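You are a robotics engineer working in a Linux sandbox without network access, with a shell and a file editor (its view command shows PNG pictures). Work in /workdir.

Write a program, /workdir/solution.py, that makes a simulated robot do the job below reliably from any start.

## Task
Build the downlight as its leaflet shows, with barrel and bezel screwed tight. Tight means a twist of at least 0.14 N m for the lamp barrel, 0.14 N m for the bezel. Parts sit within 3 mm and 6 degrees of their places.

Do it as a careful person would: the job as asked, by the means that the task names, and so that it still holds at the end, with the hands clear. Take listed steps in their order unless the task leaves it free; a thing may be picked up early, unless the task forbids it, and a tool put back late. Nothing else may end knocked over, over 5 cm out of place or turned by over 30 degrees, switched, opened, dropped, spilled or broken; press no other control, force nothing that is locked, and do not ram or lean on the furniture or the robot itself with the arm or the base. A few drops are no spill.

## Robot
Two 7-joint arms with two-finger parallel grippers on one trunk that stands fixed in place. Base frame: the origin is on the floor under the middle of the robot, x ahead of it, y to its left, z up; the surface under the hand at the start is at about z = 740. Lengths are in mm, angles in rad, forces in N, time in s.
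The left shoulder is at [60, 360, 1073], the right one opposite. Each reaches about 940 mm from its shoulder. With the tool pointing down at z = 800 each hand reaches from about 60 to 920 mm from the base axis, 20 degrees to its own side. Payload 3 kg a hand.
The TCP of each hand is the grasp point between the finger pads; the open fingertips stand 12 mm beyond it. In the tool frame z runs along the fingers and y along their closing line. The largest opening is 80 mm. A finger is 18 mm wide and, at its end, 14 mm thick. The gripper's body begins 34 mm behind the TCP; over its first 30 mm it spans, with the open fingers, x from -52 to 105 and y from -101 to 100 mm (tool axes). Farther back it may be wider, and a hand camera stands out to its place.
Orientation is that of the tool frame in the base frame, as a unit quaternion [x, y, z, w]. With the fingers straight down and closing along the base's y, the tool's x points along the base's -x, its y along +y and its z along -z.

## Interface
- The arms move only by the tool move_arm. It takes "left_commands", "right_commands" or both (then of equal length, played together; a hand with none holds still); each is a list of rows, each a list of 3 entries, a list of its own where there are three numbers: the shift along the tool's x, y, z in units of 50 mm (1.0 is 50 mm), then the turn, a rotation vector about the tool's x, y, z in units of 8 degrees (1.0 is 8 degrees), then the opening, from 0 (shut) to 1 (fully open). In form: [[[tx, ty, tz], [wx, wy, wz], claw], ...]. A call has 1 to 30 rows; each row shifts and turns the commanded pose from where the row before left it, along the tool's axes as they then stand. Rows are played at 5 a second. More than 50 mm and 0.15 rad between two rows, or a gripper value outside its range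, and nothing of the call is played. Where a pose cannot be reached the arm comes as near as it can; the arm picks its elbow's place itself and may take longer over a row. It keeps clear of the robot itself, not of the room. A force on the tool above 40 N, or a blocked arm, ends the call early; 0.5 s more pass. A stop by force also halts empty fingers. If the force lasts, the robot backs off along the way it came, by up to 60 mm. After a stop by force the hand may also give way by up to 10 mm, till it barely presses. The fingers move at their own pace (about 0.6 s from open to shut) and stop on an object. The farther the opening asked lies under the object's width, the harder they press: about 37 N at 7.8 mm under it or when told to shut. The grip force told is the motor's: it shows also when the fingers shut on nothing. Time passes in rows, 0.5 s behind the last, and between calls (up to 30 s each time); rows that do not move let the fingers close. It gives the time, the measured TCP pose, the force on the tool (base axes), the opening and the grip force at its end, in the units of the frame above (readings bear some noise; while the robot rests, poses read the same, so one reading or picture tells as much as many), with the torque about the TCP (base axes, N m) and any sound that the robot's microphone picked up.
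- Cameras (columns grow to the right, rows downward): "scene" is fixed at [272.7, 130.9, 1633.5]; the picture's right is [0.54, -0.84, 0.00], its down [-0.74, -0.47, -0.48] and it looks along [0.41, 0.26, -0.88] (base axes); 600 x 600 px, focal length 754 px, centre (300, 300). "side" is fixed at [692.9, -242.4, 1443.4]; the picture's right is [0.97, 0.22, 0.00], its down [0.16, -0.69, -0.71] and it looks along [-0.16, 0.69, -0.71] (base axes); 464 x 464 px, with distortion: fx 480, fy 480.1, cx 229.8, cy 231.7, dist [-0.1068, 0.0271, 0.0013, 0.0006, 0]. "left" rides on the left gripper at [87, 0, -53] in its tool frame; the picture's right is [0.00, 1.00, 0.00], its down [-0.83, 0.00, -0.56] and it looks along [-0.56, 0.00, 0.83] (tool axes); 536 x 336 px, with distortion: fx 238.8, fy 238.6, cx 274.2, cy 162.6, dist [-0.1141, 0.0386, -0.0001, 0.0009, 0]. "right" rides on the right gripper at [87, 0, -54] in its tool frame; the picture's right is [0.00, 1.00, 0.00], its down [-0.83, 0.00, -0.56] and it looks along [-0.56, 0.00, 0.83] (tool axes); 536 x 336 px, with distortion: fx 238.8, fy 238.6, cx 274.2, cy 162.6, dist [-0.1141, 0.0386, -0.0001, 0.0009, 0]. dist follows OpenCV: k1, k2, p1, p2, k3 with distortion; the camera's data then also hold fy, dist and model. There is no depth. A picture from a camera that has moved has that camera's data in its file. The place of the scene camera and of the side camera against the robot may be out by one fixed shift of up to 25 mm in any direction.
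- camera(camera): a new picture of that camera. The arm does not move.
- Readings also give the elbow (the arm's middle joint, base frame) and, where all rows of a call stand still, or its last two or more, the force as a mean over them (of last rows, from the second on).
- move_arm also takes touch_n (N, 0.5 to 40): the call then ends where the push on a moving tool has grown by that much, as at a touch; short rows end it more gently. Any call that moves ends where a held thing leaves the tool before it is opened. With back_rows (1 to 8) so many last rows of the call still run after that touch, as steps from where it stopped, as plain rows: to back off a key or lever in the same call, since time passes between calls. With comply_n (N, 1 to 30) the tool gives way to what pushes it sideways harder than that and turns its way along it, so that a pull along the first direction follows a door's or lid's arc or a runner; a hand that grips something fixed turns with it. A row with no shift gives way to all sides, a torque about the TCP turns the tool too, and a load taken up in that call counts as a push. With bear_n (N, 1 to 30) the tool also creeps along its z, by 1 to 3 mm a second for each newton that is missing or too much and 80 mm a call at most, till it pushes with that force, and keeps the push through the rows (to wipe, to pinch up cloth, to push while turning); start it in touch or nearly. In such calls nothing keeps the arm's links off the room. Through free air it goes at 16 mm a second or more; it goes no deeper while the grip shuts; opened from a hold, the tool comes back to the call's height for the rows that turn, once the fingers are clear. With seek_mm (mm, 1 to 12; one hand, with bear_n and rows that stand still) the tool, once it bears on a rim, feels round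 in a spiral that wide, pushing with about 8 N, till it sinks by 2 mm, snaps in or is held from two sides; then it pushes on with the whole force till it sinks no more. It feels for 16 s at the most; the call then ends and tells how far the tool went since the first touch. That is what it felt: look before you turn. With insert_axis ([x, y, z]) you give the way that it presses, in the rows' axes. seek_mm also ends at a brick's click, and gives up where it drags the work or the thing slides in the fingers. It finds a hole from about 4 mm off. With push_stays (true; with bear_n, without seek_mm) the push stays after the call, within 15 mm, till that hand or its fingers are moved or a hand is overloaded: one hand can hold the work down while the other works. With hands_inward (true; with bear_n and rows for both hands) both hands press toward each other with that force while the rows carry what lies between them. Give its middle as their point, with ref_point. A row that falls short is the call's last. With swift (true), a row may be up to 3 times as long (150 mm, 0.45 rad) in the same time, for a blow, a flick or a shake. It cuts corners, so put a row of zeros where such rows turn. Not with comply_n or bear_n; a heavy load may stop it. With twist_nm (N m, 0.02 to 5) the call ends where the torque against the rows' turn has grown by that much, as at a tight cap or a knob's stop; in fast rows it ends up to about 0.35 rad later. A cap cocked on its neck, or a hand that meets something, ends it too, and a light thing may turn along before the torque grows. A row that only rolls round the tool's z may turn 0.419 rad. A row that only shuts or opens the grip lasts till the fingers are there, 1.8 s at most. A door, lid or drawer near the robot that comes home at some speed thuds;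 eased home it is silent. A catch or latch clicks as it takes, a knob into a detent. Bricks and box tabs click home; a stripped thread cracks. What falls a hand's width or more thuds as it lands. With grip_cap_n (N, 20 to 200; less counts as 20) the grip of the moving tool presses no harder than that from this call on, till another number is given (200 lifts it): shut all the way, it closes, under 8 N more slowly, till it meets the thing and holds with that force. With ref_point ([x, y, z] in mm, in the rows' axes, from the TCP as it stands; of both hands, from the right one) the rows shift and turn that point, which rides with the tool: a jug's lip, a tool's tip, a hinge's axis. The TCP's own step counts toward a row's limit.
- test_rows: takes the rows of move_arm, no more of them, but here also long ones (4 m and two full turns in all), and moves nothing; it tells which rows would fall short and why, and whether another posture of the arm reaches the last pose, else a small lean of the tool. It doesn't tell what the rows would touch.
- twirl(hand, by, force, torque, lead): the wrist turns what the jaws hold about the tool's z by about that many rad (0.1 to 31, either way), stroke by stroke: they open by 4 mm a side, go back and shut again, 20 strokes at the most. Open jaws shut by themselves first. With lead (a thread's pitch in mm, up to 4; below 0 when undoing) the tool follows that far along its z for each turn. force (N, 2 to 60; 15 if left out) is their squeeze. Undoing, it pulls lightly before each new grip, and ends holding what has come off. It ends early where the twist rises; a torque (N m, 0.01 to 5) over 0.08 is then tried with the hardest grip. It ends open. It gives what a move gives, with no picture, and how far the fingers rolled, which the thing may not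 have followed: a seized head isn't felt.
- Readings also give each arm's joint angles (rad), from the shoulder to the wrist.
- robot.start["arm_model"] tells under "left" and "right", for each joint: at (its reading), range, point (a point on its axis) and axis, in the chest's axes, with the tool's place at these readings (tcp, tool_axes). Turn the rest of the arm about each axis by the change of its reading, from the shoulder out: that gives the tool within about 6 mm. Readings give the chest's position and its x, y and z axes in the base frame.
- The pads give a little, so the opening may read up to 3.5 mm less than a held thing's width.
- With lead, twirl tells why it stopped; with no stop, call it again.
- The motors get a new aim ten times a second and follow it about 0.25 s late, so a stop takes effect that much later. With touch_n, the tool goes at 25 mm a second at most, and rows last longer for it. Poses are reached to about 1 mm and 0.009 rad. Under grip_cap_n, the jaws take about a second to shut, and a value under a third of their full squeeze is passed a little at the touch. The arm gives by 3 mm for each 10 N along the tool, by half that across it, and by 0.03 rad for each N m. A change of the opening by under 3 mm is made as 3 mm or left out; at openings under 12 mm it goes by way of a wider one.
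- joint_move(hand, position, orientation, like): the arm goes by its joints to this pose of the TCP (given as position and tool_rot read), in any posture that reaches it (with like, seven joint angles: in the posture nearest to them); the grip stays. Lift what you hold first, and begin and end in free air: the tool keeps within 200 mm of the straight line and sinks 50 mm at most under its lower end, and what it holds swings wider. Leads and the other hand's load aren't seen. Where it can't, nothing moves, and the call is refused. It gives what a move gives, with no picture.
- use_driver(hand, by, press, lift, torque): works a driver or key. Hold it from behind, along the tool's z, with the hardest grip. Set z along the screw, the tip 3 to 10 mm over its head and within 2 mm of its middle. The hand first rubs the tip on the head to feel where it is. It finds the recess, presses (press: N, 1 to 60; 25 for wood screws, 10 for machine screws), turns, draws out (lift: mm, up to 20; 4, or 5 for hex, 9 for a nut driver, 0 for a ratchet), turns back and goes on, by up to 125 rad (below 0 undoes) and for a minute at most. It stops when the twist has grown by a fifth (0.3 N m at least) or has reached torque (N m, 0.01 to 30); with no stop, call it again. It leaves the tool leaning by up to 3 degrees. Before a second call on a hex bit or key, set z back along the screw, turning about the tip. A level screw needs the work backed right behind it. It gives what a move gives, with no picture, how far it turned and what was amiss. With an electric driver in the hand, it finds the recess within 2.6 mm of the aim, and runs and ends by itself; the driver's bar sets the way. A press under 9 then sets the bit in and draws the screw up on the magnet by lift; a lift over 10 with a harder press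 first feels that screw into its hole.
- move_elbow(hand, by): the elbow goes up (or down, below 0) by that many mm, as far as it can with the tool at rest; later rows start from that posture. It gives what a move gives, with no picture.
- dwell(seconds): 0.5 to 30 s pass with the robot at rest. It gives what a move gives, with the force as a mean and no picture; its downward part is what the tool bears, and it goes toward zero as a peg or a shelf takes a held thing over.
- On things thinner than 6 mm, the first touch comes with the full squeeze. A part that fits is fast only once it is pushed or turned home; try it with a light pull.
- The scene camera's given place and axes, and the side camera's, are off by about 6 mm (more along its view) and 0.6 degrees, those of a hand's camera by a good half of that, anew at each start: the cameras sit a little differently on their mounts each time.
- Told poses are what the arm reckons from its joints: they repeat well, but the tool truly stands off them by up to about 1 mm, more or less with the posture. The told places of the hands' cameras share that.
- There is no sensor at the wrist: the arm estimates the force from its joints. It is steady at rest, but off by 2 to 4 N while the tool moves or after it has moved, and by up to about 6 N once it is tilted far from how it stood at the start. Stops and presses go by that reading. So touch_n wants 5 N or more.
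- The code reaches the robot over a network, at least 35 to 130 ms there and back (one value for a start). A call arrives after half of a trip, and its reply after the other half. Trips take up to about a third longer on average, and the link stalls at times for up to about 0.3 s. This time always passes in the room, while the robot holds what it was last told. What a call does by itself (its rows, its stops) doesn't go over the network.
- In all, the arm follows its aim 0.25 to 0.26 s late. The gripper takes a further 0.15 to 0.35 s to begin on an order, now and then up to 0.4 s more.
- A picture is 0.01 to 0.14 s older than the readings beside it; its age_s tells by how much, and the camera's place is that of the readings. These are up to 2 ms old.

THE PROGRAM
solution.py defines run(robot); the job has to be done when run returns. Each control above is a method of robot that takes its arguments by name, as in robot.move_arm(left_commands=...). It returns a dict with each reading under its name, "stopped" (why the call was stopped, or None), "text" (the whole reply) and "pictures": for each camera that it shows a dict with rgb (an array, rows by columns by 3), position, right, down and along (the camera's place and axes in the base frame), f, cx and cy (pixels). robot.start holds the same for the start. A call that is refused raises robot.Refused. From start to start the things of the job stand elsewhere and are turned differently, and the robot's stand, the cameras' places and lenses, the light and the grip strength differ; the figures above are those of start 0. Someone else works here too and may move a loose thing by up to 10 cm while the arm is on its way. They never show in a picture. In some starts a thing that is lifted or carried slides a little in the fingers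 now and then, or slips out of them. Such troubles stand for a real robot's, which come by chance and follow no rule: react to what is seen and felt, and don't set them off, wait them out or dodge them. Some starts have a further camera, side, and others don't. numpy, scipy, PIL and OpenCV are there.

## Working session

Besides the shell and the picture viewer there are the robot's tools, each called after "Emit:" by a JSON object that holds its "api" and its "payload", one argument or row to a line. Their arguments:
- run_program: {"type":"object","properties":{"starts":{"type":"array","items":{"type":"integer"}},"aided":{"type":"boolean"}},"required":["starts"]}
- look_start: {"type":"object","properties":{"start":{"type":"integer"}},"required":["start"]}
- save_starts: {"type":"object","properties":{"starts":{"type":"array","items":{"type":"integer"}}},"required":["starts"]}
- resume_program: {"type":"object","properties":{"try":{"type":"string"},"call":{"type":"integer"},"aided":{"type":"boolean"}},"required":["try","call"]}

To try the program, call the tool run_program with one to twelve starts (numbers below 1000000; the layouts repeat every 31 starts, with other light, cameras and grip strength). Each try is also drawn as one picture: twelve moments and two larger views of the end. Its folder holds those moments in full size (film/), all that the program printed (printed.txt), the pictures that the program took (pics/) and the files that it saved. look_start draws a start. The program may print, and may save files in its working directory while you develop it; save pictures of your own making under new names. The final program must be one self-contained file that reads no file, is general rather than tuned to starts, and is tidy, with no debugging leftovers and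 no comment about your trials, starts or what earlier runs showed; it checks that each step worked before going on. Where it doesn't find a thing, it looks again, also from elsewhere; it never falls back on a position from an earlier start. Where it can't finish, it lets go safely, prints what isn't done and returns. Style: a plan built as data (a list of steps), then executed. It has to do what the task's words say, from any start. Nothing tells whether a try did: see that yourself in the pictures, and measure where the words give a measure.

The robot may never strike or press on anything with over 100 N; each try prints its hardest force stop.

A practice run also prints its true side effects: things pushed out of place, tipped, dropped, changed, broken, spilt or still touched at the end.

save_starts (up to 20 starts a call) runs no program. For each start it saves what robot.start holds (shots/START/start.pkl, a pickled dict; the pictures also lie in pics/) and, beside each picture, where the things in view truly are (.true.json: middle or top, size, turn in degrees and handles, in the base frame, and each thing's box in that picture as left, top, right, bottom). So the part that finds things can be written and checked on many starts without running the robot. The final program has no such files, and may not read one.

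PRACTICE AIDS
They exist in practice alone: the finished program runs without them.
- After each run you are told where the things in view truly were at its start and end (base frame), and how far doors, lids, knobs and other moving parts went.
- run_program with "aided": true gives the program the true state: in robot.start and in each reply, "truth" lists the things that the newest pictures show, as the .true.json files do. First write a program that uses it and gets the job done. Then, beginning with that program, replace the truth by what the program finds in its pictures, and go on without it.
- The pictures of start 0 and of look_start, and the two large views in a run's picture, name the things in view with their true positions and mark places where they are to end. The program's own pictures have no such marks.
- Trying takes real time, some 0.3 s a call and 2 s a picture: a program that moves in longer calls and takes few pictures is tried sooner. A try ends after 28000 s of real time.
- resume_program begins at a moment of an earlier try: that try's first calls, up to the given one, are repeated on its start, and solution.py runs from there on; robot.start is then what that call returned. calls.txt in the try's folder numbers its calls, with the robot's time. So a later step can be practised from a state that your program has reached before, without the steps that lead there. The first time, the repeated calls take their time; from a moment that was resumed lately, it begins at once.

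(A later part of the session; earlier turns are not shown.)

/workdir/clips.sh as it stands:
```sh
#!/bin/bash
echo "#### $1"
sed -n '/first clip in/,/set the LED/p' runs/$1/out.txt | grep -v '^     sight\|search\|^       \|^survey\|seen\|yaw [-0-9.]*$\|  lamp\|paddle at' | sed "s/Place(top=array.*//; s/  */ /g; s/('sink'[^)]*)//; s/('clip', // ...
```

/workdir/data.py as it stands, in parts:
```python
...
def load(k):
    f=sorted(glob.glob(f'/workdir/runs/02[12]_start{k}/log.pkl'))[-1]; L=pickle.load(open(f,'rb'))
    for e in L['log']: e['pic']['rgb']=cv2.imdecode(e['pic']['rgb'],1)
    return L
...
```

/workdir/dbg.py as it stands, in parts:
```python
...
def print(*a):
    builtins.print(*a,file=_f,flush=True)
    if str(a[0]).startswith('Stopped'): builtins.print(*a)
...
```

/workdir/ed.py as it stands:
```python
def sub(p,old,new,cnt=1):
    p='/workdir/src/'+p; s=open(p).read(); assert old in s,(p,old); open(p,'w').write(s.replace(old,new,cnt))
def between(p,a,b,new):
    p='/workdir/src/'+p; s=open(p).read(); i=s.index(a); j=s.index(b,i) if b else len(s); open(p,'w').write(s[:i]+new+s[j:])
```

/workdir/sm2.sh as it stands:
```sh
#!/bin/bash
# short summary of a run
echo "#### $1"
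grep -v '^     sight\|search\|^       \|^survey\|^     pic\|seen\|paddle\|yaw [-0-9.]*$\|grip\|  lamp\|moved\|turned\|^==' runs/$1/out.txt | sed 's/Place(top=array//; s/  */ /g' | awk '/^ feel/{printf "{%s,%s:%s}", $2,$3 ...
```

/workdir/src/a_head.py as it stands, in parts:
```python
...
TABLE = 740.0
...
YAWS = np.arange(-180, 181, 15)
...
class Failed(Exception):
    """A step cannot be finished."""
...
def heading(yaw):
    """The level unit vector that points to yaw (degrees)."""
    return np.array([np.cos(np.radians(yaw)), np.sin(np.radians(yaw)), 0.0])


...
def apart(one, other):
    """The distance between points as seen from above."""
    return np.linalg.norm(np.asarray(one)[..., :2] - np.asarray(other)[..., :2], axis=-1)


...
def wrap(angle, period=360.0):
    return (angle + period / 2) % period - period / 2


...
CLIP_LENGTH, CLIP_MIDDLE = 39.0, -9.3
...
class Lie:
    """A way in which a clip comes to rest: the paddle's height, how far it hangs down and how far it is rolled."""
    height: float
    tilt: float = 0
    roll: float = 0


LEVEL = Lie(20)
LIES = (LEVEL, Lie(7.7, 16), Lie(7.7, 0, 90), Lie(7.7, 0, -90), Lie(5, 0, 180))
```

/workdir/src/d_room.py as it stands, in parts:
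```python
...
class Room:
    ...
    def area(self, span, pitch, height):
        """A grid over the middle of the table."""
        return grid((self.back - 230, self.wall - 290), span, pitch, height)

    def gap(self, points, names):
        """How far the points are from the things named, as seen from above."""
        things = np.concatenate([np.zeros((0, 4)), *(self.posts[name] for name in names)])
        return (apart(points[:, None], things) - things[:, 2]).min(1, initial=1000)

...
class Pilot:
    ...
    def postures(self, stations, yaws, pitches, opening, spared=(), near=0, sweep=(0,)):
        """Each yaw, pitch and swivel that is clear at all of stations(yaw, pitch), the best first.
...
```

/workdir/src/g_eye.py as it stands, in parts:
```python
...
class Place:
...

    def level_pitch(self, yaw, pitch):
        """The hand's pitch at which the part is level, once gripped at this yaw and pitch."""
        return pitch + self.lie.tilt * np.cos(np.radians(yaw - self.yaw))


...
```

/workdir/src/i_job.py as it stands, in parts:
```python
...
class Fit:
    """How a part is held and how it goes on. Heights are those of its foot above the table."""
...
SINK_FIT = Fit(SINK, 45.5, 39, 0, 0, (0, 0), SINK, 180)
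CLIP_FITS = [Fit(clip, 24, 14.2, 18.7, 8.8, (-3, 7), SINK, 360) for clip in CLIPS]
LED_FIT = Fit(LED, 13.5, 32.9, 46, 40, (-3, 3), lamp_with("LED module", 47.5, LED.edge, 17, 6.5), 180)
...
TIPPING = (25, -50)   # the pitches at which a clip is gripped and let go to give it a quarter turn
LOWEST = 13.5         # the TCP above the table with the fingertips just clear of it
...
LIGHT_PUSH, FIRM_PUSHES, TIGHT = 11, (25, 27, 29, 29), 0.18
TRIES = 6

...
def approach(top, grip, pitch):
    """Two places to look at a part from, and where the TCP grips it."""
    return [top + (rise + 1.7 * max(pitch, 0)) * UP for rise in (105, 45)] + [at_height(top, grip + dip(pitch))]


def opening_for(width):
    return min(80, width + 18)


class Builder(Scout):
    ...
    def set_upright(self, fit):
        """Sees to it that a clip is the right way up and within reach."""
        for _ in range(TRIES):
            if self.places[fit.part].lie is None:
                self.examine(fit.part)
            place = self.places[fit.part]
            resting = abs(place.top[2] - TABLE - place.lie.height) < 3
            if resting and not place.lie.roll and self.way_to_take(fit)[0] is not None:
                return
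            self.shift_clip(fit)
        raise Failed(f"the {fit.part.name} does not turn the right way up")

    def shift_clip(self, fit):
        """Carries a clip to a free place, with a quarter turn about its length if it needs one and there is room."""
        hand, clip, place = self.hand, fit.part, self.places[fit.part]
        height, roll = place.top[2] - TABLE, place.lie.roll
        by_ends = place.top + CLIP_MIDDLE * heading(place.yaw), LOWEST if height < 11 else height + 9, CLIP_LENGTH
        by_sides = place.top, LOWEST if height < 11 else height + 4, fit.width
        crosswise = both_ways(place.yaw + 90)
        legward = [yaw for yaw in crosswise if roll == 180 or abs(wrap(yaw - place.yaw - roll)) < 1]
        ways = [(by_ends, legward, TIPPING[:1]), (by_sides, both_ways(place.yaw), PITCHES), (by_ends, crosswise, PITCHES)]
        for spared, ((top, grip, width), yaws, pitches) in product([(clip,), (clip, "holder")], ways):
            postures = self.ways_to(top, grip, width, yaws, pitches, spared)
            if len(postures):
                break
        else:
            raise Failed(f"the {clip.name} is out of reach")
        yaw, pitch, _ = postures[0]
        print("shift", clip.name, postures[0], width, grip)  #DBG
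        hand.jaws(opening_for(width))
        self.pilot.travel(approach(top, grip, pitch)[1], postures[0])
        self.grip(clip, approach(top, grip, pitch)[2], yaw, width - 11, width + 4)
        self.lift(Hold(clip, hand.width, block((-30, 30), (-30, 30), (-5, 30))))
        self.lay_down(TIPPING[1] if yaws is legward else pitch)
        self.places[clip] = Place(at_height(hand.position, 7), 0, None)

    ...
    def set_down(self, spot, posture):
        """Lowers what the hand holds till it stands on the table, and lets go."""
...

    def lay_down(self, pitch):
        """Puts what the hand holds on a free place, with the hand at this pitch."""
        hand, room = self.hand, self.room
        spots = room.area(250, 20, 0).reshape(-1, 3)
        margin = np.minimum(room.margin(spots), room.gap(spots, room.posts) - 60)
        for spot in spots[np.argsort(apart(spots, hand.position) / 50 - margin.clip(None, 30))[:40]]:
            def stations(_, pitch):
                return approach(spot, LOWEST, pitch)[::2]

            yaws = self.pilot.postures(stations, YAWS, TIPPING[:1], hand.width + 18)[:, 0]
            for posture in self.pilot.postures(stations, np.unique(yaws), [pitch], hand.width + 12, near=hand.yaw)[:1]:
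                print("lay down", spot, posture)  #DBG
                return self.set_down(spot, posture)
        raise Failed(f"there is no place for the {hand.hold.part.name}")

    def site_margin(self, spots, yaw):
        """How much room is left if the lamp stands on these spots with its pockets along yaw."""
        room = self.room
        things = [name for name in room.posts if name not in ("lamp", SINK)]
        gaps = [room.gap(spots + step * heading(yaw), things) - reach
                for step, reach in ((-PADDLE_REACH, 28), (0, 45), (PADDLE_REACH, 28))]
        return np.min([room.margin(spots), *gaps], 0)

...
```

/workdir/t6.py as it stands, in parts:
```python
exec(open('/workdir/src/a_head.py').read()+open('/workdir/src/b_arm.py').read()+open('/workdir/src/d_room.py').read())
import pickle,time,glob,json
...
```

```bash
cd /workdir && for r in 025_start3 026_start3 027_start3 029_start3; do echo "## $r"; grep '^take\|LOST\|STOP\|slide\|^==\|^site' runs/$r/out.txt | cut -c1-150 | head -14; done; ./clips.sh 029_start4; ./clips.sh 029_start5; python3 - <<'E'
import pickle,numpy as np
s,C=pickle.load(open('/workdir/runs/029_start3/calls.pkl','rb'))
for i,(n,k,r) in enumerate(C):
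    if r.get('stopped'):
        for j in range(i-3,i+2):
            n,k,r=C[j]; print(j,n,len(k.get('left_commands',[])),r.get('time_s'),r.get('left_position'),r.get('left_gripper_width'),r.get('left_grasp_force'),r.get('left_contact_force'),r.get('stopped'),r.get('sound'))
        print()
print(r.keys())
E
```

```text
## 025_start3
== look the table over
== give the heat sink room
site [-16.86] [502.8 332.  780. ] 90 19.419055900443826
take heat sink [-90.    0.   -0.5]
      STOP move_arm stopped in row 4 (left hand): the held thing left the tool; the commanded pose is now the measured one time_s: 66.1 left_position:
      STOP move_arm stopped in row 1 (left hand): the force on the tool changed by as much as was asked; the commanded pose now lies on the row's line
## 026_start3
== look the table over
== calibrate the hand's camera
== give the heat sink room
site [15.0, 15.0, 14.0, -6.0, -7.0, -19.0] [502.29 332.   780.  ] 90 19.422709722888417
take heat sink [-90.    0.   -0.5]
      STOP move_arm stopped in row 4 (left hand): the held thing left the tool; the commanded pose is now the measured one time_s: 75.8 left_position:
LOST the heat sink slips out of the fingers
site [18.0, 16.0, 6.0, -13.0, -15.0, -25.0] [502.29 392.   780.  ] 90 19.390511608635837
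take heat sink [-75.    0.   -0.5]
== put the first clip in
take first clip [-87.    0.   -0.5]
== put the second clip in
take second clip [-87.    0.   -0.5]
== set the LED module on its pins
## 027_start3
== look the table over
== calibrate the hand's camera
== give the heat sink room
site [15.0, 15.0, 14.0, -6.0, -7.0, -19.0] [503.24 342.   780.  ] 90 19.629827537076576
## 029_start3
== look the table over
== calibrate the hand's camera
== give the heat sink room
site [20.0, 20.0, 14.0, -6.0, -8.0, -19.0] (array([502.82, 332.  , 780.  ]), 90) 20.0
take heat sink [-90.    0.   -0.5]
== put the first clip in
take first clip [-87.  -10.   -0.5]
LOST dropped
take first clip [-87.  -10.   -0.5]
== put the second clip in
take second clip [-87.    0.   -0.5]
LOST dropped
      STOP move_arm stopped in row 5 (left hand): the held thing left the tool; the commanded pose is now the measured one time_s: 308.3 left_position
LOST the second clip slips out of the fingers
#### 029_start4
== put the first clip in
take first clip [-90. 0. -0.5]
 grip [-0.15 0.07 -0.1 ] 14.2
DROP
LOST dropped
   T     488, 492, 749, -110, 180)
   T     481, 551, 749, -104, 180)
LOST the first clip is not where it was
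 lies [478.58 541.77 745.1 ] [2.73 3.24 2.46 2.61 3.59] (-105, 5, tilt=0, roll=180))
shift first clip [-195. 25. 0.3] 39.0 13.5
 grip [-0.19 -0.56 0.72] 38.6
lay down [588. 392. 740.] [-135. -50. -0.1]
   T     592, 394, 747, -43, 90)
 lies [602.03 391.1 750.15] [2.27 2.67 3.02 3.37 2.46] (-45, 7.7, tilt=0, roll=-90))
shift first clip [-135. 25. -0.5] 39.0 13.5
 grip [-0.35 0.02 0.62] 38.6
lay down [588. 392. 740.] [-135. -50. -0.1]
   T     593, 392, 744, -36, 16)
 lies [600.7 386.23 747.55] [2.57 3.47 2.8 2.73 3.19] (-36, 7.7, tilt=16, roll=0))
take first clip [-36. 0. -0.5]
 grip [-0.34 0.48 0. ] 14.2
   T     489, 246, 870, -90, 16)
   T     488, 291, 846, -90, 16)
put first clip 180 [-89.82 16. -0.5 ] [ 2.19 -0. -25.57] 
{0.0,0.0:-0.3}   T     489, 236, 762, -90, 4)
 paddles [None, array([ 0.61, 0.81, -0.85])]
== put the second clip in
take second clip [89. 0. -0.5]
 grip [ 0.83 -0.21 0.1 ] 14.2
DROP
LOST dropped
   T     489, 236, 762, -90, 4) 513, 461, 750, -70, 108)
 lies [510.94 450.91 750.38] [2.03 2.47 2.88 2.6 2.45] (-60, 7.7, tilt=0, roll=90))
shift second clip [30. 0. -0.5] 39.0 13.5
 grip [-0.09 -0.17 0. ] 38.9
lay down [548. 372. 740.] [-105. 0. -0.5]
   T     489, 236, 762, -90, 4) 545, 363, 747, 156, 90)
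 lies [539.31 371.65 749.63] [2.27 2.65 3.43 2.99 2.49] (159, 7.7, tilt=0, roll=90))
shift second clip [-111. 25. -0.5] 39.0 13.5
 grip [-0.6 0.18 -0.58] 38.6
lay down [588. 392. 740.] [-135. -50. -0.1]
   T     489, 236, 762, -90, 4) 587, 394, 744, 122, 16)
 lies [581.16 402.09 747.76] [2.65 3.59 2.83 2.68 3.12] (123, 7.7, tilt=16, roll=0))
take second clip [-57. 0. -0.5]
 grip [-0.27 -0.46 0. ] 14.2
   T     489, 236, 762, -90, 4) 489, 228, 868, 91, 14)
   T     489, 236, 762, -90, 4) 488, 273, 842, 91, 14)
put second clip 0 [-89.33 -16. -0.5 ] [ -1.8 0. -25.46] 
{0.0,0.0:13.4}{-0.9,0.0:13.3}{0.9,0.0:13.3}{-1.8,0.0:14.3}{1.8,0.0:3.2}   T     489, 236, 762, -89, 4) 487, 329, 762, 91, 4)
 paddles [array([ 0.26, -0.51, -0.09]), array([0.28, 0.02, 0.11])]
#### 029_start5
== put the first clip in
take first clip [77. 0. -0.5]
 grip [-0.15 0.13 -0.1 ] 14.1
DROP
LOST dropped
take first clip [77. 0. -0.5]
 grip [-0.14 0.08 -0.3 ] 14.1
   T     734, 246, 870, 61, 1)
   T     755, 286, 845, 61, 1)
put first clip 0 [-118.75 0. -0.5 ] [ -0.05 -0. -23.7 ] 
{0.0,0.0:10.3}{-0.9,0.0:9.5}{0.9,0.0:-0.3}   T     782, 333, 762, 61, 4)
 paddles [array([ 0.27, -0.01, 0.55]), None]
== put the second clip in
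take second clip [ 76. -10. -0.5]
 grip [ 0.1 -0.04 -0.18] 14.1
DROP
LOST dropped
   T     782, 333, 762, 61, 4) 656, 245, 747, -89, 90)
 lies [651.75 236.18 751.83] [1.94 2.26 3.05 2.7 2.05] (-84, 7.7, tilt=0, roll=90))
shift second clip [-84. -10. -0.5] 14.2 15.834333491338157
 grip [0.55 0.02 0.39] 5.9
lay down [569.91 264. 740. ] [-90. -10. -0.5]
   T     782, 333, 762, 61, 4) 575, 272, 747, -90, 90)
 lies [570.43 263.63 751.75] [2.02 2.32 3.08 2.72 2.14] (-87, 7.7, tilt=0, roll=90))
shift second clip [ 3. 25. -0.5] 39.0 20.750396462663275
 grip [-0.74 0.18 -0.43] 38.1
lay down [569.91 264. 740. ] [ 45. -50. -0.5]
   T     782, 333, 762, 61, 4) 560, 253, 744, -47, 16)
 lies [567.76 246.73 748.77] [2.66 3.4 2.58 2.45 3.16] (-48, 7.7, tilt=16, roll=0))
take second clip [-48. 0. -0.5]
 grip [-0.5 0.14 -0.3 ] 14.1
   T     782, 333, 762, 61, 4) 742, 261, 870, -119, 16)
   T     782, 333, 762, 61, 4) 764, 300, 845, -119, 16)
put second clip 180 [-119.13 16. -0.5 ] [ 1.64 0. -24.14] 
{0.0,0.0:11.6}{-0.9,0.0:1.2}   T     782, 333, 762, 61, 4) 737, 252, 762, -119, 4)
 paddles [array([ 0.44, -0.51, 0.12]), array([ 0.22, -0.11, -0.05])]
233 move_arm 4 303.7 [683.0, 197.1, 756.3] 57.5 0.0 [-0.5, 0.6, 1.6] None None
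234 move_arm 1 305.6 [682.9, 197.1, 756.1] 38.8 20.2 [-0.4, 1.3, 0.1] None None
235 move_arm 3 306.7 [683.4, 196.3, 776.3] 38.8 20.0 [-0.8, 0.7, 0.4] None None
236 move_arm 5 308.3 [683.0, 196.3, 858.4] 0.0 16.0 [-1.7, 1.6, 0.9] stopped in row 5 (left hand): the held thing left the tool; the commanded pose is now the measured one None
237 move_arm 2 309.3 [683.0, 196.5, 890.5] 0.0 15.2 [-0.1, 1.6, 0.5] None None

389 move_arm 1 502.6 [660.5, 194.4, 753.6] 14.5 20.1 [-1.1, 0.9, 2.7] None None
390 move_arm 3 503.8 [660.2, 194.5, 773.6] 14.5 20.0 [-0.5, 2.1, -0.1] None None
391 move_arm 5 505.4 [660.3, 195.2, 873.6] 14.5 20.2 [-0.8, -0.7, -1.1] None None
392 joint_move 0 507.1 [613.6, 259.9, 877.4] 0.0 16.1 [-0.4, 2.5, 2.3] stopped (left hand): the held thing left the tool; the commanded pose is now the measured one None
393 move_arm 1 507.9 [614.3, 258.0, 889.1] 0.0 15.3 [-1.2, 1.1, 0.3] None None

551 move_arm 2 717.7 [674.1, 205.4, 752.8] 31.8 0.1 [-0.8, 1.4, 1.1] None None
552 move_arm 1 718.9 [674.1, 205.4, 752.6] 14.5 19.5 [-0.8, 1.3, 1.0] None None
553 move_arm 3 720.0 [674.5, 204.7, 773.2] 14.5 20.2 [-1.3, 0.7, 0.9] None None
554 move_arm 5 721.2 [674.0, 206.1, 851.3] 0.0 16.1 [-2.4, 1.2, 1.6] stopped in row 4 (left hand): the held thing left the tool; the commanded pose is now the measured one None
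555 move_arm 2 722.2 [674.0, 206.5, 890.7] 0.0 16.0 [-2.0, 0.3, 0.6] None None

dict_keys(['stopped', 'time_s', 'left_position', 'left_tool_rot', 'left_contact_force', 'left_ft_torque', 'left_gripper_width', 'left_grasp_force', 'left_joint angles', 'left_elbow', 'right_position', 'right_tool_rot', 'right_contact_force', 'right_ft_torque', 'right_gripper_width', 'right_grasp_force', 'right_joint angles', 'right_elbow', "left joints allow a turn about the tool's z of", 'chest position', 'chest axes'])
```

```bash
cd /workdir && python3 - <<'E'
from ed import *
sub('a_head.py','Lie(7.7, 0, 90), Lie(7.7, 0, -90)','Lie(10.5, 0, 90), Lie(10.5, 0, -90)')
sub('a_head.py',"the paddle's height, how far it hangs down and how far it is rolled","the height that its paddle seems to be at, its tilt and its roll")
sub('g_eye.py','''    def level_pitch''','''    def settled(self):
        """Whether a clip is as high as its lie would have it."""
        return abs(self.top[2] - TABLE - self.lie.height) < 3

    def level_pitch''')
sub('i_job.py','''            resting = abs(place.top[2] - TABLE - place.lie.height) < 3
            if resting and''','''            if place.settled() and''')
between('i_job.py','        height, roll = place.top[2]','        crosswise =','''        roll = place.lie.roll
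        height = 0 if place.settled() and place.lie is not LEVEL else place.top[2] - TABLE
        by_ends = place.top + CLIP_MIDDLE * heading(place.yaw), max(LOWEST, height + 9), CLIP_LENGTH
        by_sides = place.top, max(LOWEST, height + 2), fit.width
''')
sub('i_job.py','''        self.lay_down(TIPPING[1] if yaws is legward else pitch)
''','''        twist = place.yaw + (-90 if roll < 0 else 90) - yaw
        self.lay_down(*((TIPPING[1], 0) if yaws is legward else (pitch, twist)))
''')
between('i_job.py','    def lay_down','    def site_margin','''    def lay_down(self, pitch, twist=None):
        """Puts what the hand holds on a free place, with the hand at this pitch.

        With a twist, there is to be room for tipping it over with the hand turned by that much."""
        hand, room = self.hand, self.room
        spots = room.area(250, 25, 0).reshape(-1, 3)
        margin = np.minimum(room.margin(spots), room.gap(spots, room.posts) - 60)
        for spot in spots[np.argsort(apart(spots, hand.position) / 50 - margin.clip(None, 30))[:40]]:
            def stations(yaw, pitch):
                return [station + step * heading(yaw) for station in approach(spot, LOWEST, pitch)[::2] for step in (-12, 12)]

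            yaws = YAWS
            if twist is not None:
                tipping = self.pilot.postures(stations, YAWS, TIPPING[:1], opening_for(CLIP_LENGTH), sweep=(-12, 12))
                yaws = wrap(np.unique(tipping[:, 0]) - twist)
            for posture in self.pilot.postures(stations, yaws, [pitch], hand.width + 12, near=hand.yaw)[:1]:
                print("lay down", spot, posture)  #DBG
                return self.set_down(spot, posture)
        raise Failed(f"there is no place for the {hand.hold.part.name}")

''')
sub('i_job.py','TRIES = 6','TRIES = 8')
sub('i_job.py','Fit(clip, 24, 14.2','Fit(clip, 21.5, 14.2')
E
./build.sh dbg.py
```

```text
1480 solution.py
```

Emit:
{"api": "run_program", "payload": {
  "starts": [13,14,15,16,17,18,19,9],
  "aided": true
}}

```text
start 13: the program ran to its end; ended at 735 s after 669 calls; force stops 0; side effects: none; picture: runs/030_start13/film.png
truly, at the start (base frame, mm): heat sink middle [668.0, 124.0, 763.0], turned -10.0 degrees; led module middle [555.0, 152.0, 744.0], turned 72.0 degrees; spring clip middle [683.0, 380.0, 754.0], turned -117.0 degrees; spring clip middle [718.0, 448.0, 754.0], turned 63.0 degrees; reflector middle [547.0, 221.0, 750.0], turned 72.0 degrees; frosted lens middle [587.0, 43.0, 746.0], turned -17.0 degrees; lamp barrel middle [689.0, 269.0, 757.0], turned -148.0 degrees; bezel middle [508.0, 314.0, 750.0], turned 3.0 degrees; red plug middle [540.0, -22.0, 746.0], turned 90.0 degrees; blue plug middle [488.0, -22.0, 746.0], turned 90.0 degrees; green plug middle [592.0, -22.0, 746.0], turned 90.0 degrees; yellow plug middle [644.0, -22.0, 746.0], turned 90.0 degrees; clip holder middle [700.0, 414.0, 748.0], turned -117.0 degrees
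truly, at the end (base frame, mm): heat sink middle [677.0, 133.0, 763.0], turned 138.0 degrees; led module middle [677.0, 133.0, 784.0], turned 138.0 degrees; spring clip middle [712.0, 102.0, 762.0], turned -42.0 degrees; spring clip middle [642.0, 164.0, 762.0], turned 138.0 degrees; reflector middle [677.0, 133.0, 800.0], turned -55.0 degrees; frosted lens middle [677.0, 133.0, 813.0], turned -144.0 degrees; lamp barrel middle [677.0, 133.0, 789.0], turned 0.0 degrees; bezel middle [677.0, 133.0, 811.0], turned -125.0 degrees; yellow plug middle [644.0, -22.0, 746.0], turned 90.0 degrees; downlight leaflet middle [908.0, 279.0, 873.0], turned -87.0 degrees; green plug middle [592.0, -19.0, 746.0], turned -90.0 degrees; red plug middle [540.0, -22.0, 746.0], turned 90.0 degrees; clip holder middle [701.0, 414.0, 748.0], turned -117.0 degrees; blue plug middle [488.0, -22.0, 746.0], turned 90.0 degrees

start 14: the program ran to its end; ended at 749 s after 712 calls; force stops 0; side effects: none; picture: runs/030_start14/film.png
truly, at the start (base frame, mm): heat sink middle [519.0, 344.0, 763.0], turned 24.0 degrees; led module middle [412.0, 342.0, 744.0], turned -138.0 degrees; spring clip middle [633.0, 328.0, 754.0], turned -104.0 degrees; spring clip middle [652.0, 402.0, 754.0], turned 76.0 degrees; reflector middle [538.0, 247.0, 750.0], turned 126.0 degrees; frosted lens middle [628.0, 252.0, 746.0], turned -111.0 degrees; lamp barrel middle [456.0, 455.0, 757.0], turned 115.0 degrees; bezel middle [657.0, 66.0, 750.0], turned 107.0 degrees; blue plug middle [388.0, -22.0, 746.0], turned 90.0 degrees; red plug middle [440.0, -22.0, 746.0], turned 90.0 degrees; green plug middle [492.0, -22.0, 746.0], turned 90.0 degrees; yellow plug middle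 [544.0, -22.0, 746.0], turned 90.0 degrees
truly, at the end (base frame, mm): heat sink middle [523.0, 353.0, 763.0], turned -69.0 degrees; led module middle [523.0, 353.0, 784.0], turned 110.0 degrees; spring clip middle [540.0, 309.0, 762.0], turned -69.0 degrees; spring clip middle [507.0, 397.0, 762.0], turned 111.0 degrees; reflector middle [523.0, 353.0, 800.0], turned 127.0 degrees; frosted lens middle [524.0, 352.0, 813.0], turned -111.0 degrees; lamp barrel middle [523.0, 353.0, 789.0], turned 21.0 degrees; bezel middle [657.0, 66.0, 750.0], turned 107.0 degrees; yellow plug middle [544.0, -22.0, 746.0], turned 90.0 degrees; green plug middle [492.0, -22.0, 746.0], turned 90.0 degrees; downlight leaflet middle [837.0, 254.0, 873.0], turned -97.0 degrees; red plug middle [440.0, -22.0, 746.0], turned 90.0 degrees; blue plug middle [388.0, -22.0, 746.0], turned 90.0 degrees; clip holder middle [643.0, 365.0, 748.0], turned -104.0 degrees; wiring chart middle [907.0, -215.0, 933.0], turned -90.0 degrees; brown mailer left inner wall middle [493.0, -577.0, 741.0], turned to 0.0 degrees (shut 90.0, open 0.0)
truly, parts that move: socket lid turns from 0 (shut) to 115 (open) degrees: -0 at the start, -0 to -0 on the way, -0 at the end; brown mailer left inner wall turns from 90 (shut) to 0 (open) degrees: 0 at the start, 0 to 0 on the way, 0 at the end
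Stopped: the bezel is not where it was. Not done: set the bezel on; screw the bezel tight.

start 15: the program ran to its end; ended at 842 s after 728 calls; force stops 0; side effects: none; picture: runs/030_start15/film.png
truly, at the start (base frame, mm): heat sink middle [502.0, 373.0, 763.0], turned -75.0 degrees; led module middle [669.0, 225.0, 744.0], turned 150.0 degrees; spring clip middle [636.0, 303.0, 754.0], turned -114.0 degrees; spring clip middle [668.0, 373.0, 754.0], turned 66.0 degrees; reflector middle [493.0, 220.0, 750.0], turned 113.0 degrees; frosted lens middle [562.0, 165.0, 746.0], turned -9.0 degrees; lamp barrel middle [610.0, 456.0, 757.0], turned -129.0 degrees; bezel middle [418.0, 121.0, 750.0], turned -94.0 degrees; yellow plug middle [544.0, -22.0, 746.0], turned 90.0 degrees; green plug middle [492.0, -22.0, 746.0], turned 90.0 degrees; red plug middle [440.0, -22.0, 746.0], turned 90.0 degrees; blue plug middle [388.0, -22.0, 746.0], turned 90.0 degrees; downlight leaflet middle [822.0, 229.0, 873.0], turned -86.0 degrees; clip holder middle [652.0, 338.0, 748.0], turned -114.0 degrees; wiring chart middle [907.0, -215.0, 933.0], turned -90.0 degrees
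truly, at the end (base frame, mm): heat sink middle [504.0, 374.0, 763.0], turned 97.0 degrees; led module middle [504.0, 374.0, 784.0], turned -84.0 degrees; spring clip middle [499.0, 420.0, 762.0], turned 97.0 degrees; spring clip middle [509.0, 328.0, 762.0], turned -83.0 degrees; reflector middle [504.0, 374.0, 800.0], turned 20.0 degrees; frosted lens middle [504.0, 374.0, 813.0], turned -102.0 degrees; lamp barrel middle [504.0, 374.0, 789.0], turned 44.0 degrees; bezel middle [504.0, 374.0, 811.0], turned 173.0 degrees; clip holder middle [652.0, 338.0, 748.0], turned -115.0 degrees; downlight leaflet middle [822.0, 229.0, 873.0], turned -86.0 degrees; brown mailer left inner wall middle [493.0, -577.0, 741.0], turned to 0.0 degrees (shut 90.0, open 0.0); socket lid middle [672.0, -555.0, 794.0], turned to -0.0 degrees (shut 0.0, open 115.0)
truly, parts that move: brown mailer left inner wall turns from 90 (shut) to 0 (open) degrees: 0 at the start, 0 to 0 on the way, 0 at the end; socket lid turns from 0 (shut) to 115 (open) degrees: -0 at the start, -0 to -0 on the way, -0 at the end

start 16: the program ran to its end; ended at 648 s after 545 calls; force stops 0; side effects: none; picture: runs/030_start16/film.png
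truly, at the start (base frame, mm): heat sink middle [627.0, 278.0, 763.0], turned 145.0 degrees; led module middle [481.0, 316.0, 744.0], turned 0.0 degrees; spring clip middle [667.0, 429.0, 754.0], turned -83.0 degrees; spring clip middle [657.0, 505.0, 754.0], turned 97.0 degrees; reflector middle [500.0, 436.0, 750.0], turned 153.0 degrees; frosted lens middle [573.0, 486.0, 746.0], turned 88.0 degrees; lamp barrel middle [539.0, 279.0, 757.0], turned -176.0 degrees; bezel middle [614.0, 166.0, 750.0], turned -35.0 degrees; green plug middle [492.0, 78.0, 746.0], turned 90.0 degrees; red plug middle [440.0, 78.0, 746.0], turned 90.0 degrees; yellow plug middle [544.0, 78.0, 746.0], turned 90.0 degrees; blue plug middle [388.0, 78.0, 746.0], turned 90.0 degrees
truly, at the end (base frame, mm): heat sink middle [627.0, 278.0, 763.0], turned 145.0 degrees; led module middle [481.0, 316.0, 744.0], turned 0.0 degrees; spring clip middle [410.0, 487.0, 744.0], turned -90.0 degrees; spring clip middle [665.0, 251.0, 762.0], turned -35.0 degrees; reflector middle [500.0, 436.0, 750.0], turned 153.0 degrees; frosted lens middle [573.0, 486.0, 746.0], turned 88.0 degrees; lamp barrel middle [539.0, 279.0, 757.0], turned -176.0 degrees; bezel middle [614.0, 166.0, 750.0], turned -35.0 degrees; clip holder middle [662.0, 467.0, 748.0], turned -83.0 degrees; brown mailer left inner wall middle [493.0, -477.0, 741.0], turned to 0.0 degrees (shut 90.0, open 0.0); socket lid middle [672.0, -455.0, 794.0], turned to -0.0 degrees (shut 0.0, open 115.0); brown mailer left wall top middle [493.0, -514.0, 741.0], turned to 0.0 degrees (shut 90.0, open 0.0); red sample socket middle [668.0, -455.0, 768.0], turned -90.0 degrees; brown mailer left outer wall middle [493.0, -552.0, 741.0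], turned to -0.0 degrees (shut 90.0, open 0.0); brown mailer left front ear middle [406.0, -566.0, 741.0], turned to -0.0 degrees (shut 90.0, open 0.0); blue plug middle [388.0, 78.0, 746.0], turned 90.0 degrees
truly, parts that move: brown mailer left inner wall turns from 90 (shut) to 0 (open) degrees: 0 at the start, 0 to 0 on the way, 0 at the end; socket lid turns from 0 (shut) to 115 (open) degrees: -0 at the start, -0 to -0 on the way, -0 at the end; brown mailer left wall top turns from 90 (shut) to 0 (open) degrees: 0 at the start, 0 to 0 on the way, 0 at the end; brown mailer left outer wall turns from 90 (shut) to 0 (open) degrees: -0 at the start, -0 to -0 on the way, -0 at the end; brown mailer left front ear turns from 90 (shut) to 0 (open) degrees: -0 at the start, -0 to -0 on the way, -0 at the end
Stopped: the second clip does not go on as it is held. Not done: put the second clip in; set the LED module on its pins; set the barrel on; screw the barrel tight; put the reflector in; lay the lens on; set the bezel on; screw the bezel tight.

start 17: the program ran to its end; ended at 1620 s after 1952 calls; force stops 0; side effects: none; picture: runs/030_start17/film.png
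truly, at the start (base frame, mm): heat sink middle [625.0, 175.0, 763.0], turned 17.0 degrees; led module middle [570.0, 386.0, 744.0], turned -71.0 degrees; spring clip middle [758.0, 317.0, 754.0], turned -109.0 degrees; spring clip middle [782.0, 390.0, 754.0], turned 71.0 degrees; reflector middle [577.0, 250.0, 750.0], turned -60.0 degrees; frosted lens middle [680.0, 305.0, 746.0], turned 17.0 degrees; lamp barrel middle [684.0, 380.0, 757.0], turned -8.0 degrees; bezel middle [739.0, 217.0, 750.0], turned -64.0 degrees; green plug middle [592.0, -22.0, 746.0], turned 90.0 degrees; yellow plug middle [644.0, -22.0, 746.0], turned 90.0 degrees; red plug middle [540.0, -22.0, 746.0], turned 90.0 degrees; blue plug middle [488.0, -22.0, 746.0], turned 90.0 degrees; downlight leaflet middle [938.0, 231.0, 873.0], turned -89.0 degrees
truly, at the end (base frame, mm): heat sink middle [625.0, 176.0, 763.0], turned 18.0 degrees; led module middle [624.0, 175.0, 784.0], turned 18.0 degrees; spring clip middle [669.0, 190.0, 762.0], turned 18.0 degrees; spring clip middle [580.0, 162.0, 762.0], turned -162.0 degrees; reflector middle [577.0, 250.0, 750.0], turned -60.0 degrees; frosted lens middle [680.0, 305.0, 746.0], turned 17.0 degrees; lamp barrel middle [540.0, 353.0, 757.0], turned -80.0 degrees; bezel middle [739.0, 217.0, 750.0], turned -64.0 degrees; clip holder middle [770.0, 354.0, 748.0], turned -109.0 degrees; red plug middle [540.0, -22.0, 746.0], turned 90.0 degrees; green plug middle [592.0, -22.0, 746.0], turned 90.0 degrees; blue plug middle [488.0, -22.0, 746.0], turned 90.0 degrees; downlight leaflet middle [943.0, 231.0, 873.0], turned -90.0 degrees; yellow plug middle [644.0, -22.0, 746.0], turned 90.0 degrees
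Stopped: the barrel does not go on as it is held. Not done: set the barrel on; screw the barrel tight; put the reflector in; lay the lens on; set the bezel on; screw the bezel tight.

start 18: the program ran to its end; ended at 64 s after 41 calls; force stops 0; side effects: none; picture: runs/030_start18/film.png
truly, at the start (base frame, mm): heat sink middle [598.0, 358.0, 763.0], turned -65.0 degrees; led module middle [753.0, 199.0, 744.0], turned 77.0 degrees; spring clip middle [736.0, 339.0, 754.0], turned -108.0 degrees; spring clip middle [760.0, 411.0, 754.0], turned 72.0 degrees; reflector middle [602.0, 270.0, 750.0], turned -88.0 degrees; frosted lens middle [496.0, 328.0, 746.0], turned 35.0 degrees; lamp barrel middle [613.0, 150.0, 757.0], turned 66.0 degrees; bezel middle [640.0, 460.0, 750.0], turned -162.0 degrees; yellow plug middle [644.0, -22.0, 746.0], turned 90.0 degrees; green plug middle [592.0, -22.0, 746.0], turned 90.0 degrees; red plug middle [540.0, -22.0, 746.0], turned 90.0 degrees; blue plug middle [488.0, -22.0, 746.0], turned 90.0 degrees; wiring chart middle [1007.0, -215.0, 933.0], turned -90.0 degrees
truly, at the end (base frame, mm): heat sink middle [598.0, 358.0, 763.0], turned -65.0 degrees; led module middle [753.0, 199.0, 744.0], turned 77.0 degrees; spring clip middle [736.0, 339.0, 754.0], turned -108.0 degrees; spring clip middle [760.0, 411.0, 754.0], turned 72.0 degrees; reflector middle [602.0, 270.0, 750.0], turned -88.0 degrees; frosted lens middle [496.0, 328.0, 746.0], turned 35.0 degrees; lamp barrel middle [613.0, 150.0, 757.0], turned 66.0 degrees; bezel middle [640.0, 460.0, 750.0], turned -162.0 degrees; clip holder middle [748.0, 375.0, 748.0], turned -108.0 degrees; downlight leaflet middle [921.0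, 288.0, 873.0], turned -90.0 degrees; green plug middle [592.0, -22.0, 746.0], turned 90.0 degrees; yellow plug middle [644.0, -22.0, 746.0], turned 90.0 degrees; red plug middle [540.0, -22.0, 746.0], turned 90.0 degrees; blue plug middle [488.0, -22.0, 746.0], turned 90.0 degrees
Stopped: the heat sink is out of reach. Not done: give the heat sink room; put the first clip in; put the second clip in; set the LED module on its pins; set the barrel on; screw the barrel tight; put the reflector in; lay the lens on; set the bezel on; screw the bezel tight.

start 19: the program ran to its end; ended at 67 s after 42 calls; force stops 0; side effects: none; picture: runs/030_start19/film.png
truly, at the start (base frame, mm): heat sink middle [498.0, 192.0, 763.0], turned 166.0 degrees; led module middle [539.0, 391.0, 744.0], turned 20.0 degrees; spring clip middle [712.0, 224.0, 754.0], turned -90.0 degrees; spring clip middle [711.0, 300.0, 754.0], turned 90.0 degrees; reflector middle [585.0, 161.0, 750.0], turned 65.0 degrees; frosted lens middle [710.0, 111.0, 746.0], turned -41.0 degrees; lamp barrel middle [420.0, 326.0, 757.0], turned -174.0 degrees; bezel middle [367.0, 141.0, 750.0], turned -79.0 degrees; yellow plug middle [544.0, -22.0, 746.0], turned 90.0 degrees; green plug middle [492.0, -22.0, 746.0], turned 90.0 degrees; red plug middle [440.0, -22.0, 746.0], turned 90.0 degrees; blue plug middle [388.0, -22.0, 746.0], turned 90.0 degrees; clip holder middle [712.0, 262.0, 748.0], turned -90.0 degrees; downlight leaflet middle [865.0, 245.0, 873.0], turned -87.0 degrees; wiring chart middle [907.0, -215.0, 933.0], turned -90.0 degrees
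truly, at the end (base frame, mm): heat sink middle [498.0, 192.0, 763.0], turned 166.0 degrees; led module middle [539.0, 391.0, 744.0], turned 20.0 degrees; spring clip middle [712.0, 224.0, 754.0], turned -90.0 degrees; spring clip middle [711.0, 300.0, 754.0], turned 90.0 degrees; reflector middle [585.0, 161.0, 750.0], turned 65.0 degrees; frosted lens middle [710.0, 111.0, 746.0], turned -41.0 degrees; lamp barrel middle [420.0, 326.0, 757.0], turned -174.0 degrees; bezel middle [367.0, 141.0, 750.0], turned -79.0 degrees; green plug middle [492.0, -22.0, 746.0], turned 90.0 degrees; yellow plug middle [544.0, -22.0, 746.0], turned 90.0 degrees; red plug middle [440.0, -22.0, 746.0], turned 90.0 degrees; clip holder middle [712.0, 262.0, 748.0], turned -90.0 degrees; blue plug middle [388.0, -22.0, 746.0], turned 90.0 degrees; downlight leaflet middle [865.0, 245.0, 873.0], turned -87.0 degrees; brown mailer left inner wall middle [493.0, -577.0, 741.0], turned to 0.0 degrees (shut 90.0, open 0.0); socket lid middle [672.0, -555.0, 794.0], turned to -0.0 degrees (shut 0.0, open 115.0)
truly, parts that move: brown mailer left inner wall turns from 90 (shut) to 0 (open) degrees: 0 at the start, 0 to 0 on the way, 0 at the end; socket lid turns from 0 (shut) to 115 (open) degrees: -0 at the start, -0 to -0 on the way, -0 at the end
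Stopped: the heat sink is out of reach. Not done: give the heat sink room; put the first clip in; put the second clip in; set the LED module on its pins; set the barrel on; screw the barrel tight; put the reflector in; lay the lens on; set the bezel on; screw the bezel tight.

start 9: the program ran to its end; ended at 843 s after 794 calls; force stops 0; side effects: none; picture: runs/030_start9/film.png
truly, at the start (base frame, mm): heat sink middle [634.0, 298.0, 763.0], turned 104.0 degrees; led module middle [503.0, 196.0, 744.0], turned 178.0 degrees; spring clip middle [768.0, 363.0, 754.0], turned -77.0 degrees; spring clip middle [750.0, 438.0, 754.0], turned 103.0 degrees; reflector middle [418.0, 437.0, 750.0], turned -67.0 degrees; frosted lens middle [580.0, 220.0, 746.0], turned -115.0 degrees; lamp barrel middle [578.0, 472.0, 757.0], turned 138.0 degrees; bezel middle [532.0, 111.0, 750.0], turned -170.0 degrees; blue plug middle [438.0, 28.0, 746.0], turned 90.0 degrees; red plug middle [490.0, 28.0, 746.0], turned 90.0 degrees; green plug middle [542.0, 28.0, 746.0], turned 90.0 degrees; yellow plug middle [594.0, 28.0, 746.0], turned 90.0 degrees
truly, at the end (base frame, mm): heat sink middle [536.0, 307.0, 763.0], turned -157.0 degrees; led module middle [536.0, 308.0, 784.0], turned -158.0 degrees; spring clip middle [579.0, 325.0, 762.0], turned 23.0 degrees; spring clip middle [493.0, 289.0, 762.0], turned -157.0 degrees; reflector middle [536.0, 308.0, 800.0], turned 127.0 degrees; frosted lens middle [537.0, 308.0, 813.0], turned 99.0 degrees; lamp barrel middle [536.0, 307.0, 789.0], turned -109.0 degrees; bezel middle [536.0, 307.0, 811.0], turned 43.0 degrees; clip holder middle [759.0, 402.0, 748.0], turned -77.0 degrees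; green plug middle [542.0, 28.0, 746.0], turned 90.0 degrees; yellow plug middle [594.0, 28.0, 746.0], turned 90.0 degrees; red plug middle [490.0, 28.0, 746.0], turned 90.0 degrees; blue plug middle [438.0, 28.0, 746.0], turned 90.0 degrees; downlight leaflet middle [913.0, 287.0, 873.0], turned -89.0 degrees; brown mailer left inner wall middle [543.0, -527.0, 741.0], turned to 0.0 degrees (shut 90.0, open 0.0); brown mailer left wall top middle [543.0, -564.0, 741.0], turned to 0.0 degrees (shut 90.0, open 0.0)
truly, parts that move: brown mailer left inner wall turns from 90 (shut) to 0 (open) degrees: 0 at the start, 0 to 0 on the way, 0 at the end; brown mailer left wall top turns from 90 (shut) to 0 (open) degrees: 0 at the start, 0 to 0 on the way, 0 at the end; socket lid turns from 0 (shut) to 115 (open) degrees: -0 at the start, -0 to -0 on the way, -0 at the end
```

```bash
cd /workdir && for k in 14 16 18 19; do ./sm2.sh 030_start$k | cut -c1-260 | grep -v '^ lies\|^$' | head -34; done
```

```text
#### 030_start14
room 544.0 740.5326086956522 328.0
mount heat sink [-1.73 2.68 -4.65 0.58 0.8 0.31] [-0.55 -0.55 -0.38] 6 [0.28 0.07 0.08 0.68 0.14 0.35]
site [-2.0, 20.0, 1.0, 19.0, 11.0, 6.0] (array([530.53, 374. , 780. ]), 90) 20.0
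take first clip [77. 0. -0.5] put {0.0,0.0:9.6}{-0.9,0.0:10.0}{0.9,0.0:0.8}
take second clip [75. 0. -0.5] put {0.0,0.0:10.1}{-0.9,0.0:10.0}{0.9,0.0:10.1}{-1.8,0.0:10.9}{1.8,0.0:10.9}{0.0,-0.9:10.1}{0.0,0.9:11.0}{-0.9,-0.9:0.1}
take LED module [15. 0. -0.5] put {0.0,0.0:6.3}{-0.9,0.0:-0.5}
take barrel [75. 0. -0.5] put {0.0,0.0:3.9}{-0.9,0.0:-0.4}
screw [60. 0. -0.5] 68.9 68.4 67.7 67.3 67.0 66.3 66.1 65.9 65.8 65.3 65.3 64.9 64.9 T25:0.244/42 
take reflector [60. 0. -0.5] put {0.0,0.0:-1.8}
take lens [-75. 0. -0.5] put {0.0,0.0:0.6}
take bezel [-60. 30. -0.5] LOST the bezel is not where it was
take bezel [-60. 30. -0.5] LOST the bezel is not where it was
take bezel [-60. 30. -0.5] LOST the bezel is not where it was
take bezel [-60. 30. -0.5] LOST the bezel is not where it was
take bezel [-60. 30. -0.5] LOST the bezel is not where it was
take bezel [-60. 30. -0.5] LOST the bezel is not where it was
take bezel [-60. 30. -0.5] LOST the bezel is not where it was
take bezel [-60. 30. -0.5] LOST the bezel is not where it was
Stopped: the bezel is not where it was. Not done: set the bezel on; screw the bezel tight.
#### 030_start16
 travel gap 10.5 0.0 [ 602. 300. 1047. 0. -34. -0.5]
room 644.0 740.6024027459954 328.0
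mount heat sink [-0.63 0.61 -0.56 -0.07 0.71 -0.68] [ 0.97 -0.44 -0.3 ] 6 [0.18 0.18 0.19 0.05 0.13 0.21]
site [-0.0, 7.0, 13.0, -2.0, -4.0, -19.0] (array([610.6, 344. , 780. ]), 120) 20.0
take first clip [97. 0. -0.5] put {0.0,0.0:9.9}{-0.9,0.0:9.9}{0.9,0.0:-0.2}
take second clip [-82. 0. -0.5] lay down [410.6 479. 740. ] [-90. 0. -0.5]
LOST the second clip does not go on as it is held
take second clip [90. 0. -0.5] lay down [410.6 479. 740. ] [90. 0. -0.5]
LOST the second clip does not go on as it is held
take second clip [-90. 0. -0.5] lay down [410.6 479. 740. ] [-90. 0. -0.5]
LOST the second clip does not go on as it is held
take second clip [90. 0. -0.5] lay down [410.6 479. 740. ] [90. 0. -0.5]
LOST the second clip does not go on as it is held
take second clip [-90. 0. -0.5] lay down [410.6 479. 740. ] [-90. 0. -0.5]
LOST the second clip does not go on as it is held
take second clip [-90. 0. -0.5] lay down [410.6 479. 740. ] [-90. 0. -0.5]
LOST the second clip does not go on as it is held
take second clip [90. 0. -0.5] lay down [410.6 479. 740. ] [90. 0. -0.5]
LOST the second clip does not go on as it is held
take second clip [-90. 0. -0.5] lay down [410.6 479. 740. ] [-90. 0. -0.5]
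LOST the second clip does not go on as it is held
Stopped: the second clip does not go on as it is held. Not done: put the second clip in; set the LED module on its pins; set the barrel on; screw the barrel tight; put th
#### 030_start18
room 544.0 828.0 428.0
mount heat sink [-4.15 0.11 -1.9 0.35 0.52 0.12] [ 0.66 -0.04 -0.24] 6 [0.19 0.29 0.13 0.06 0.19 0.36]
site [-15.0, -1.0, -2.0, 6.0, 23.0, 8.0] (array([598., 364., 780.]), 150) 20.0
Stopped: the heat sink is out of reach. Not done: give the heat sink room; put the first clip in; put the second clip in; set the LED module on its pins; set the barrel o
#### 030_start19
room 540.0 770.1675469483569 328.0
mount heat sink [2.48 3.23 2.09 0.68 0.15 0.49] [ 0.06 -1.02 -0.38] 6 [0.14 0.16 0.1 0.04 0.02 0.07]
site [28.0, 28.0, 14.0, 23.0, -8.0, -4.0] (array([500.17, 190. , 780. ]), 90) 20.0
Stopped: the heat sink is out of reach. Not done: give the heat sink room; put the first clip in; put the second clip in; set the LED module on its pins; set the barrel o
```

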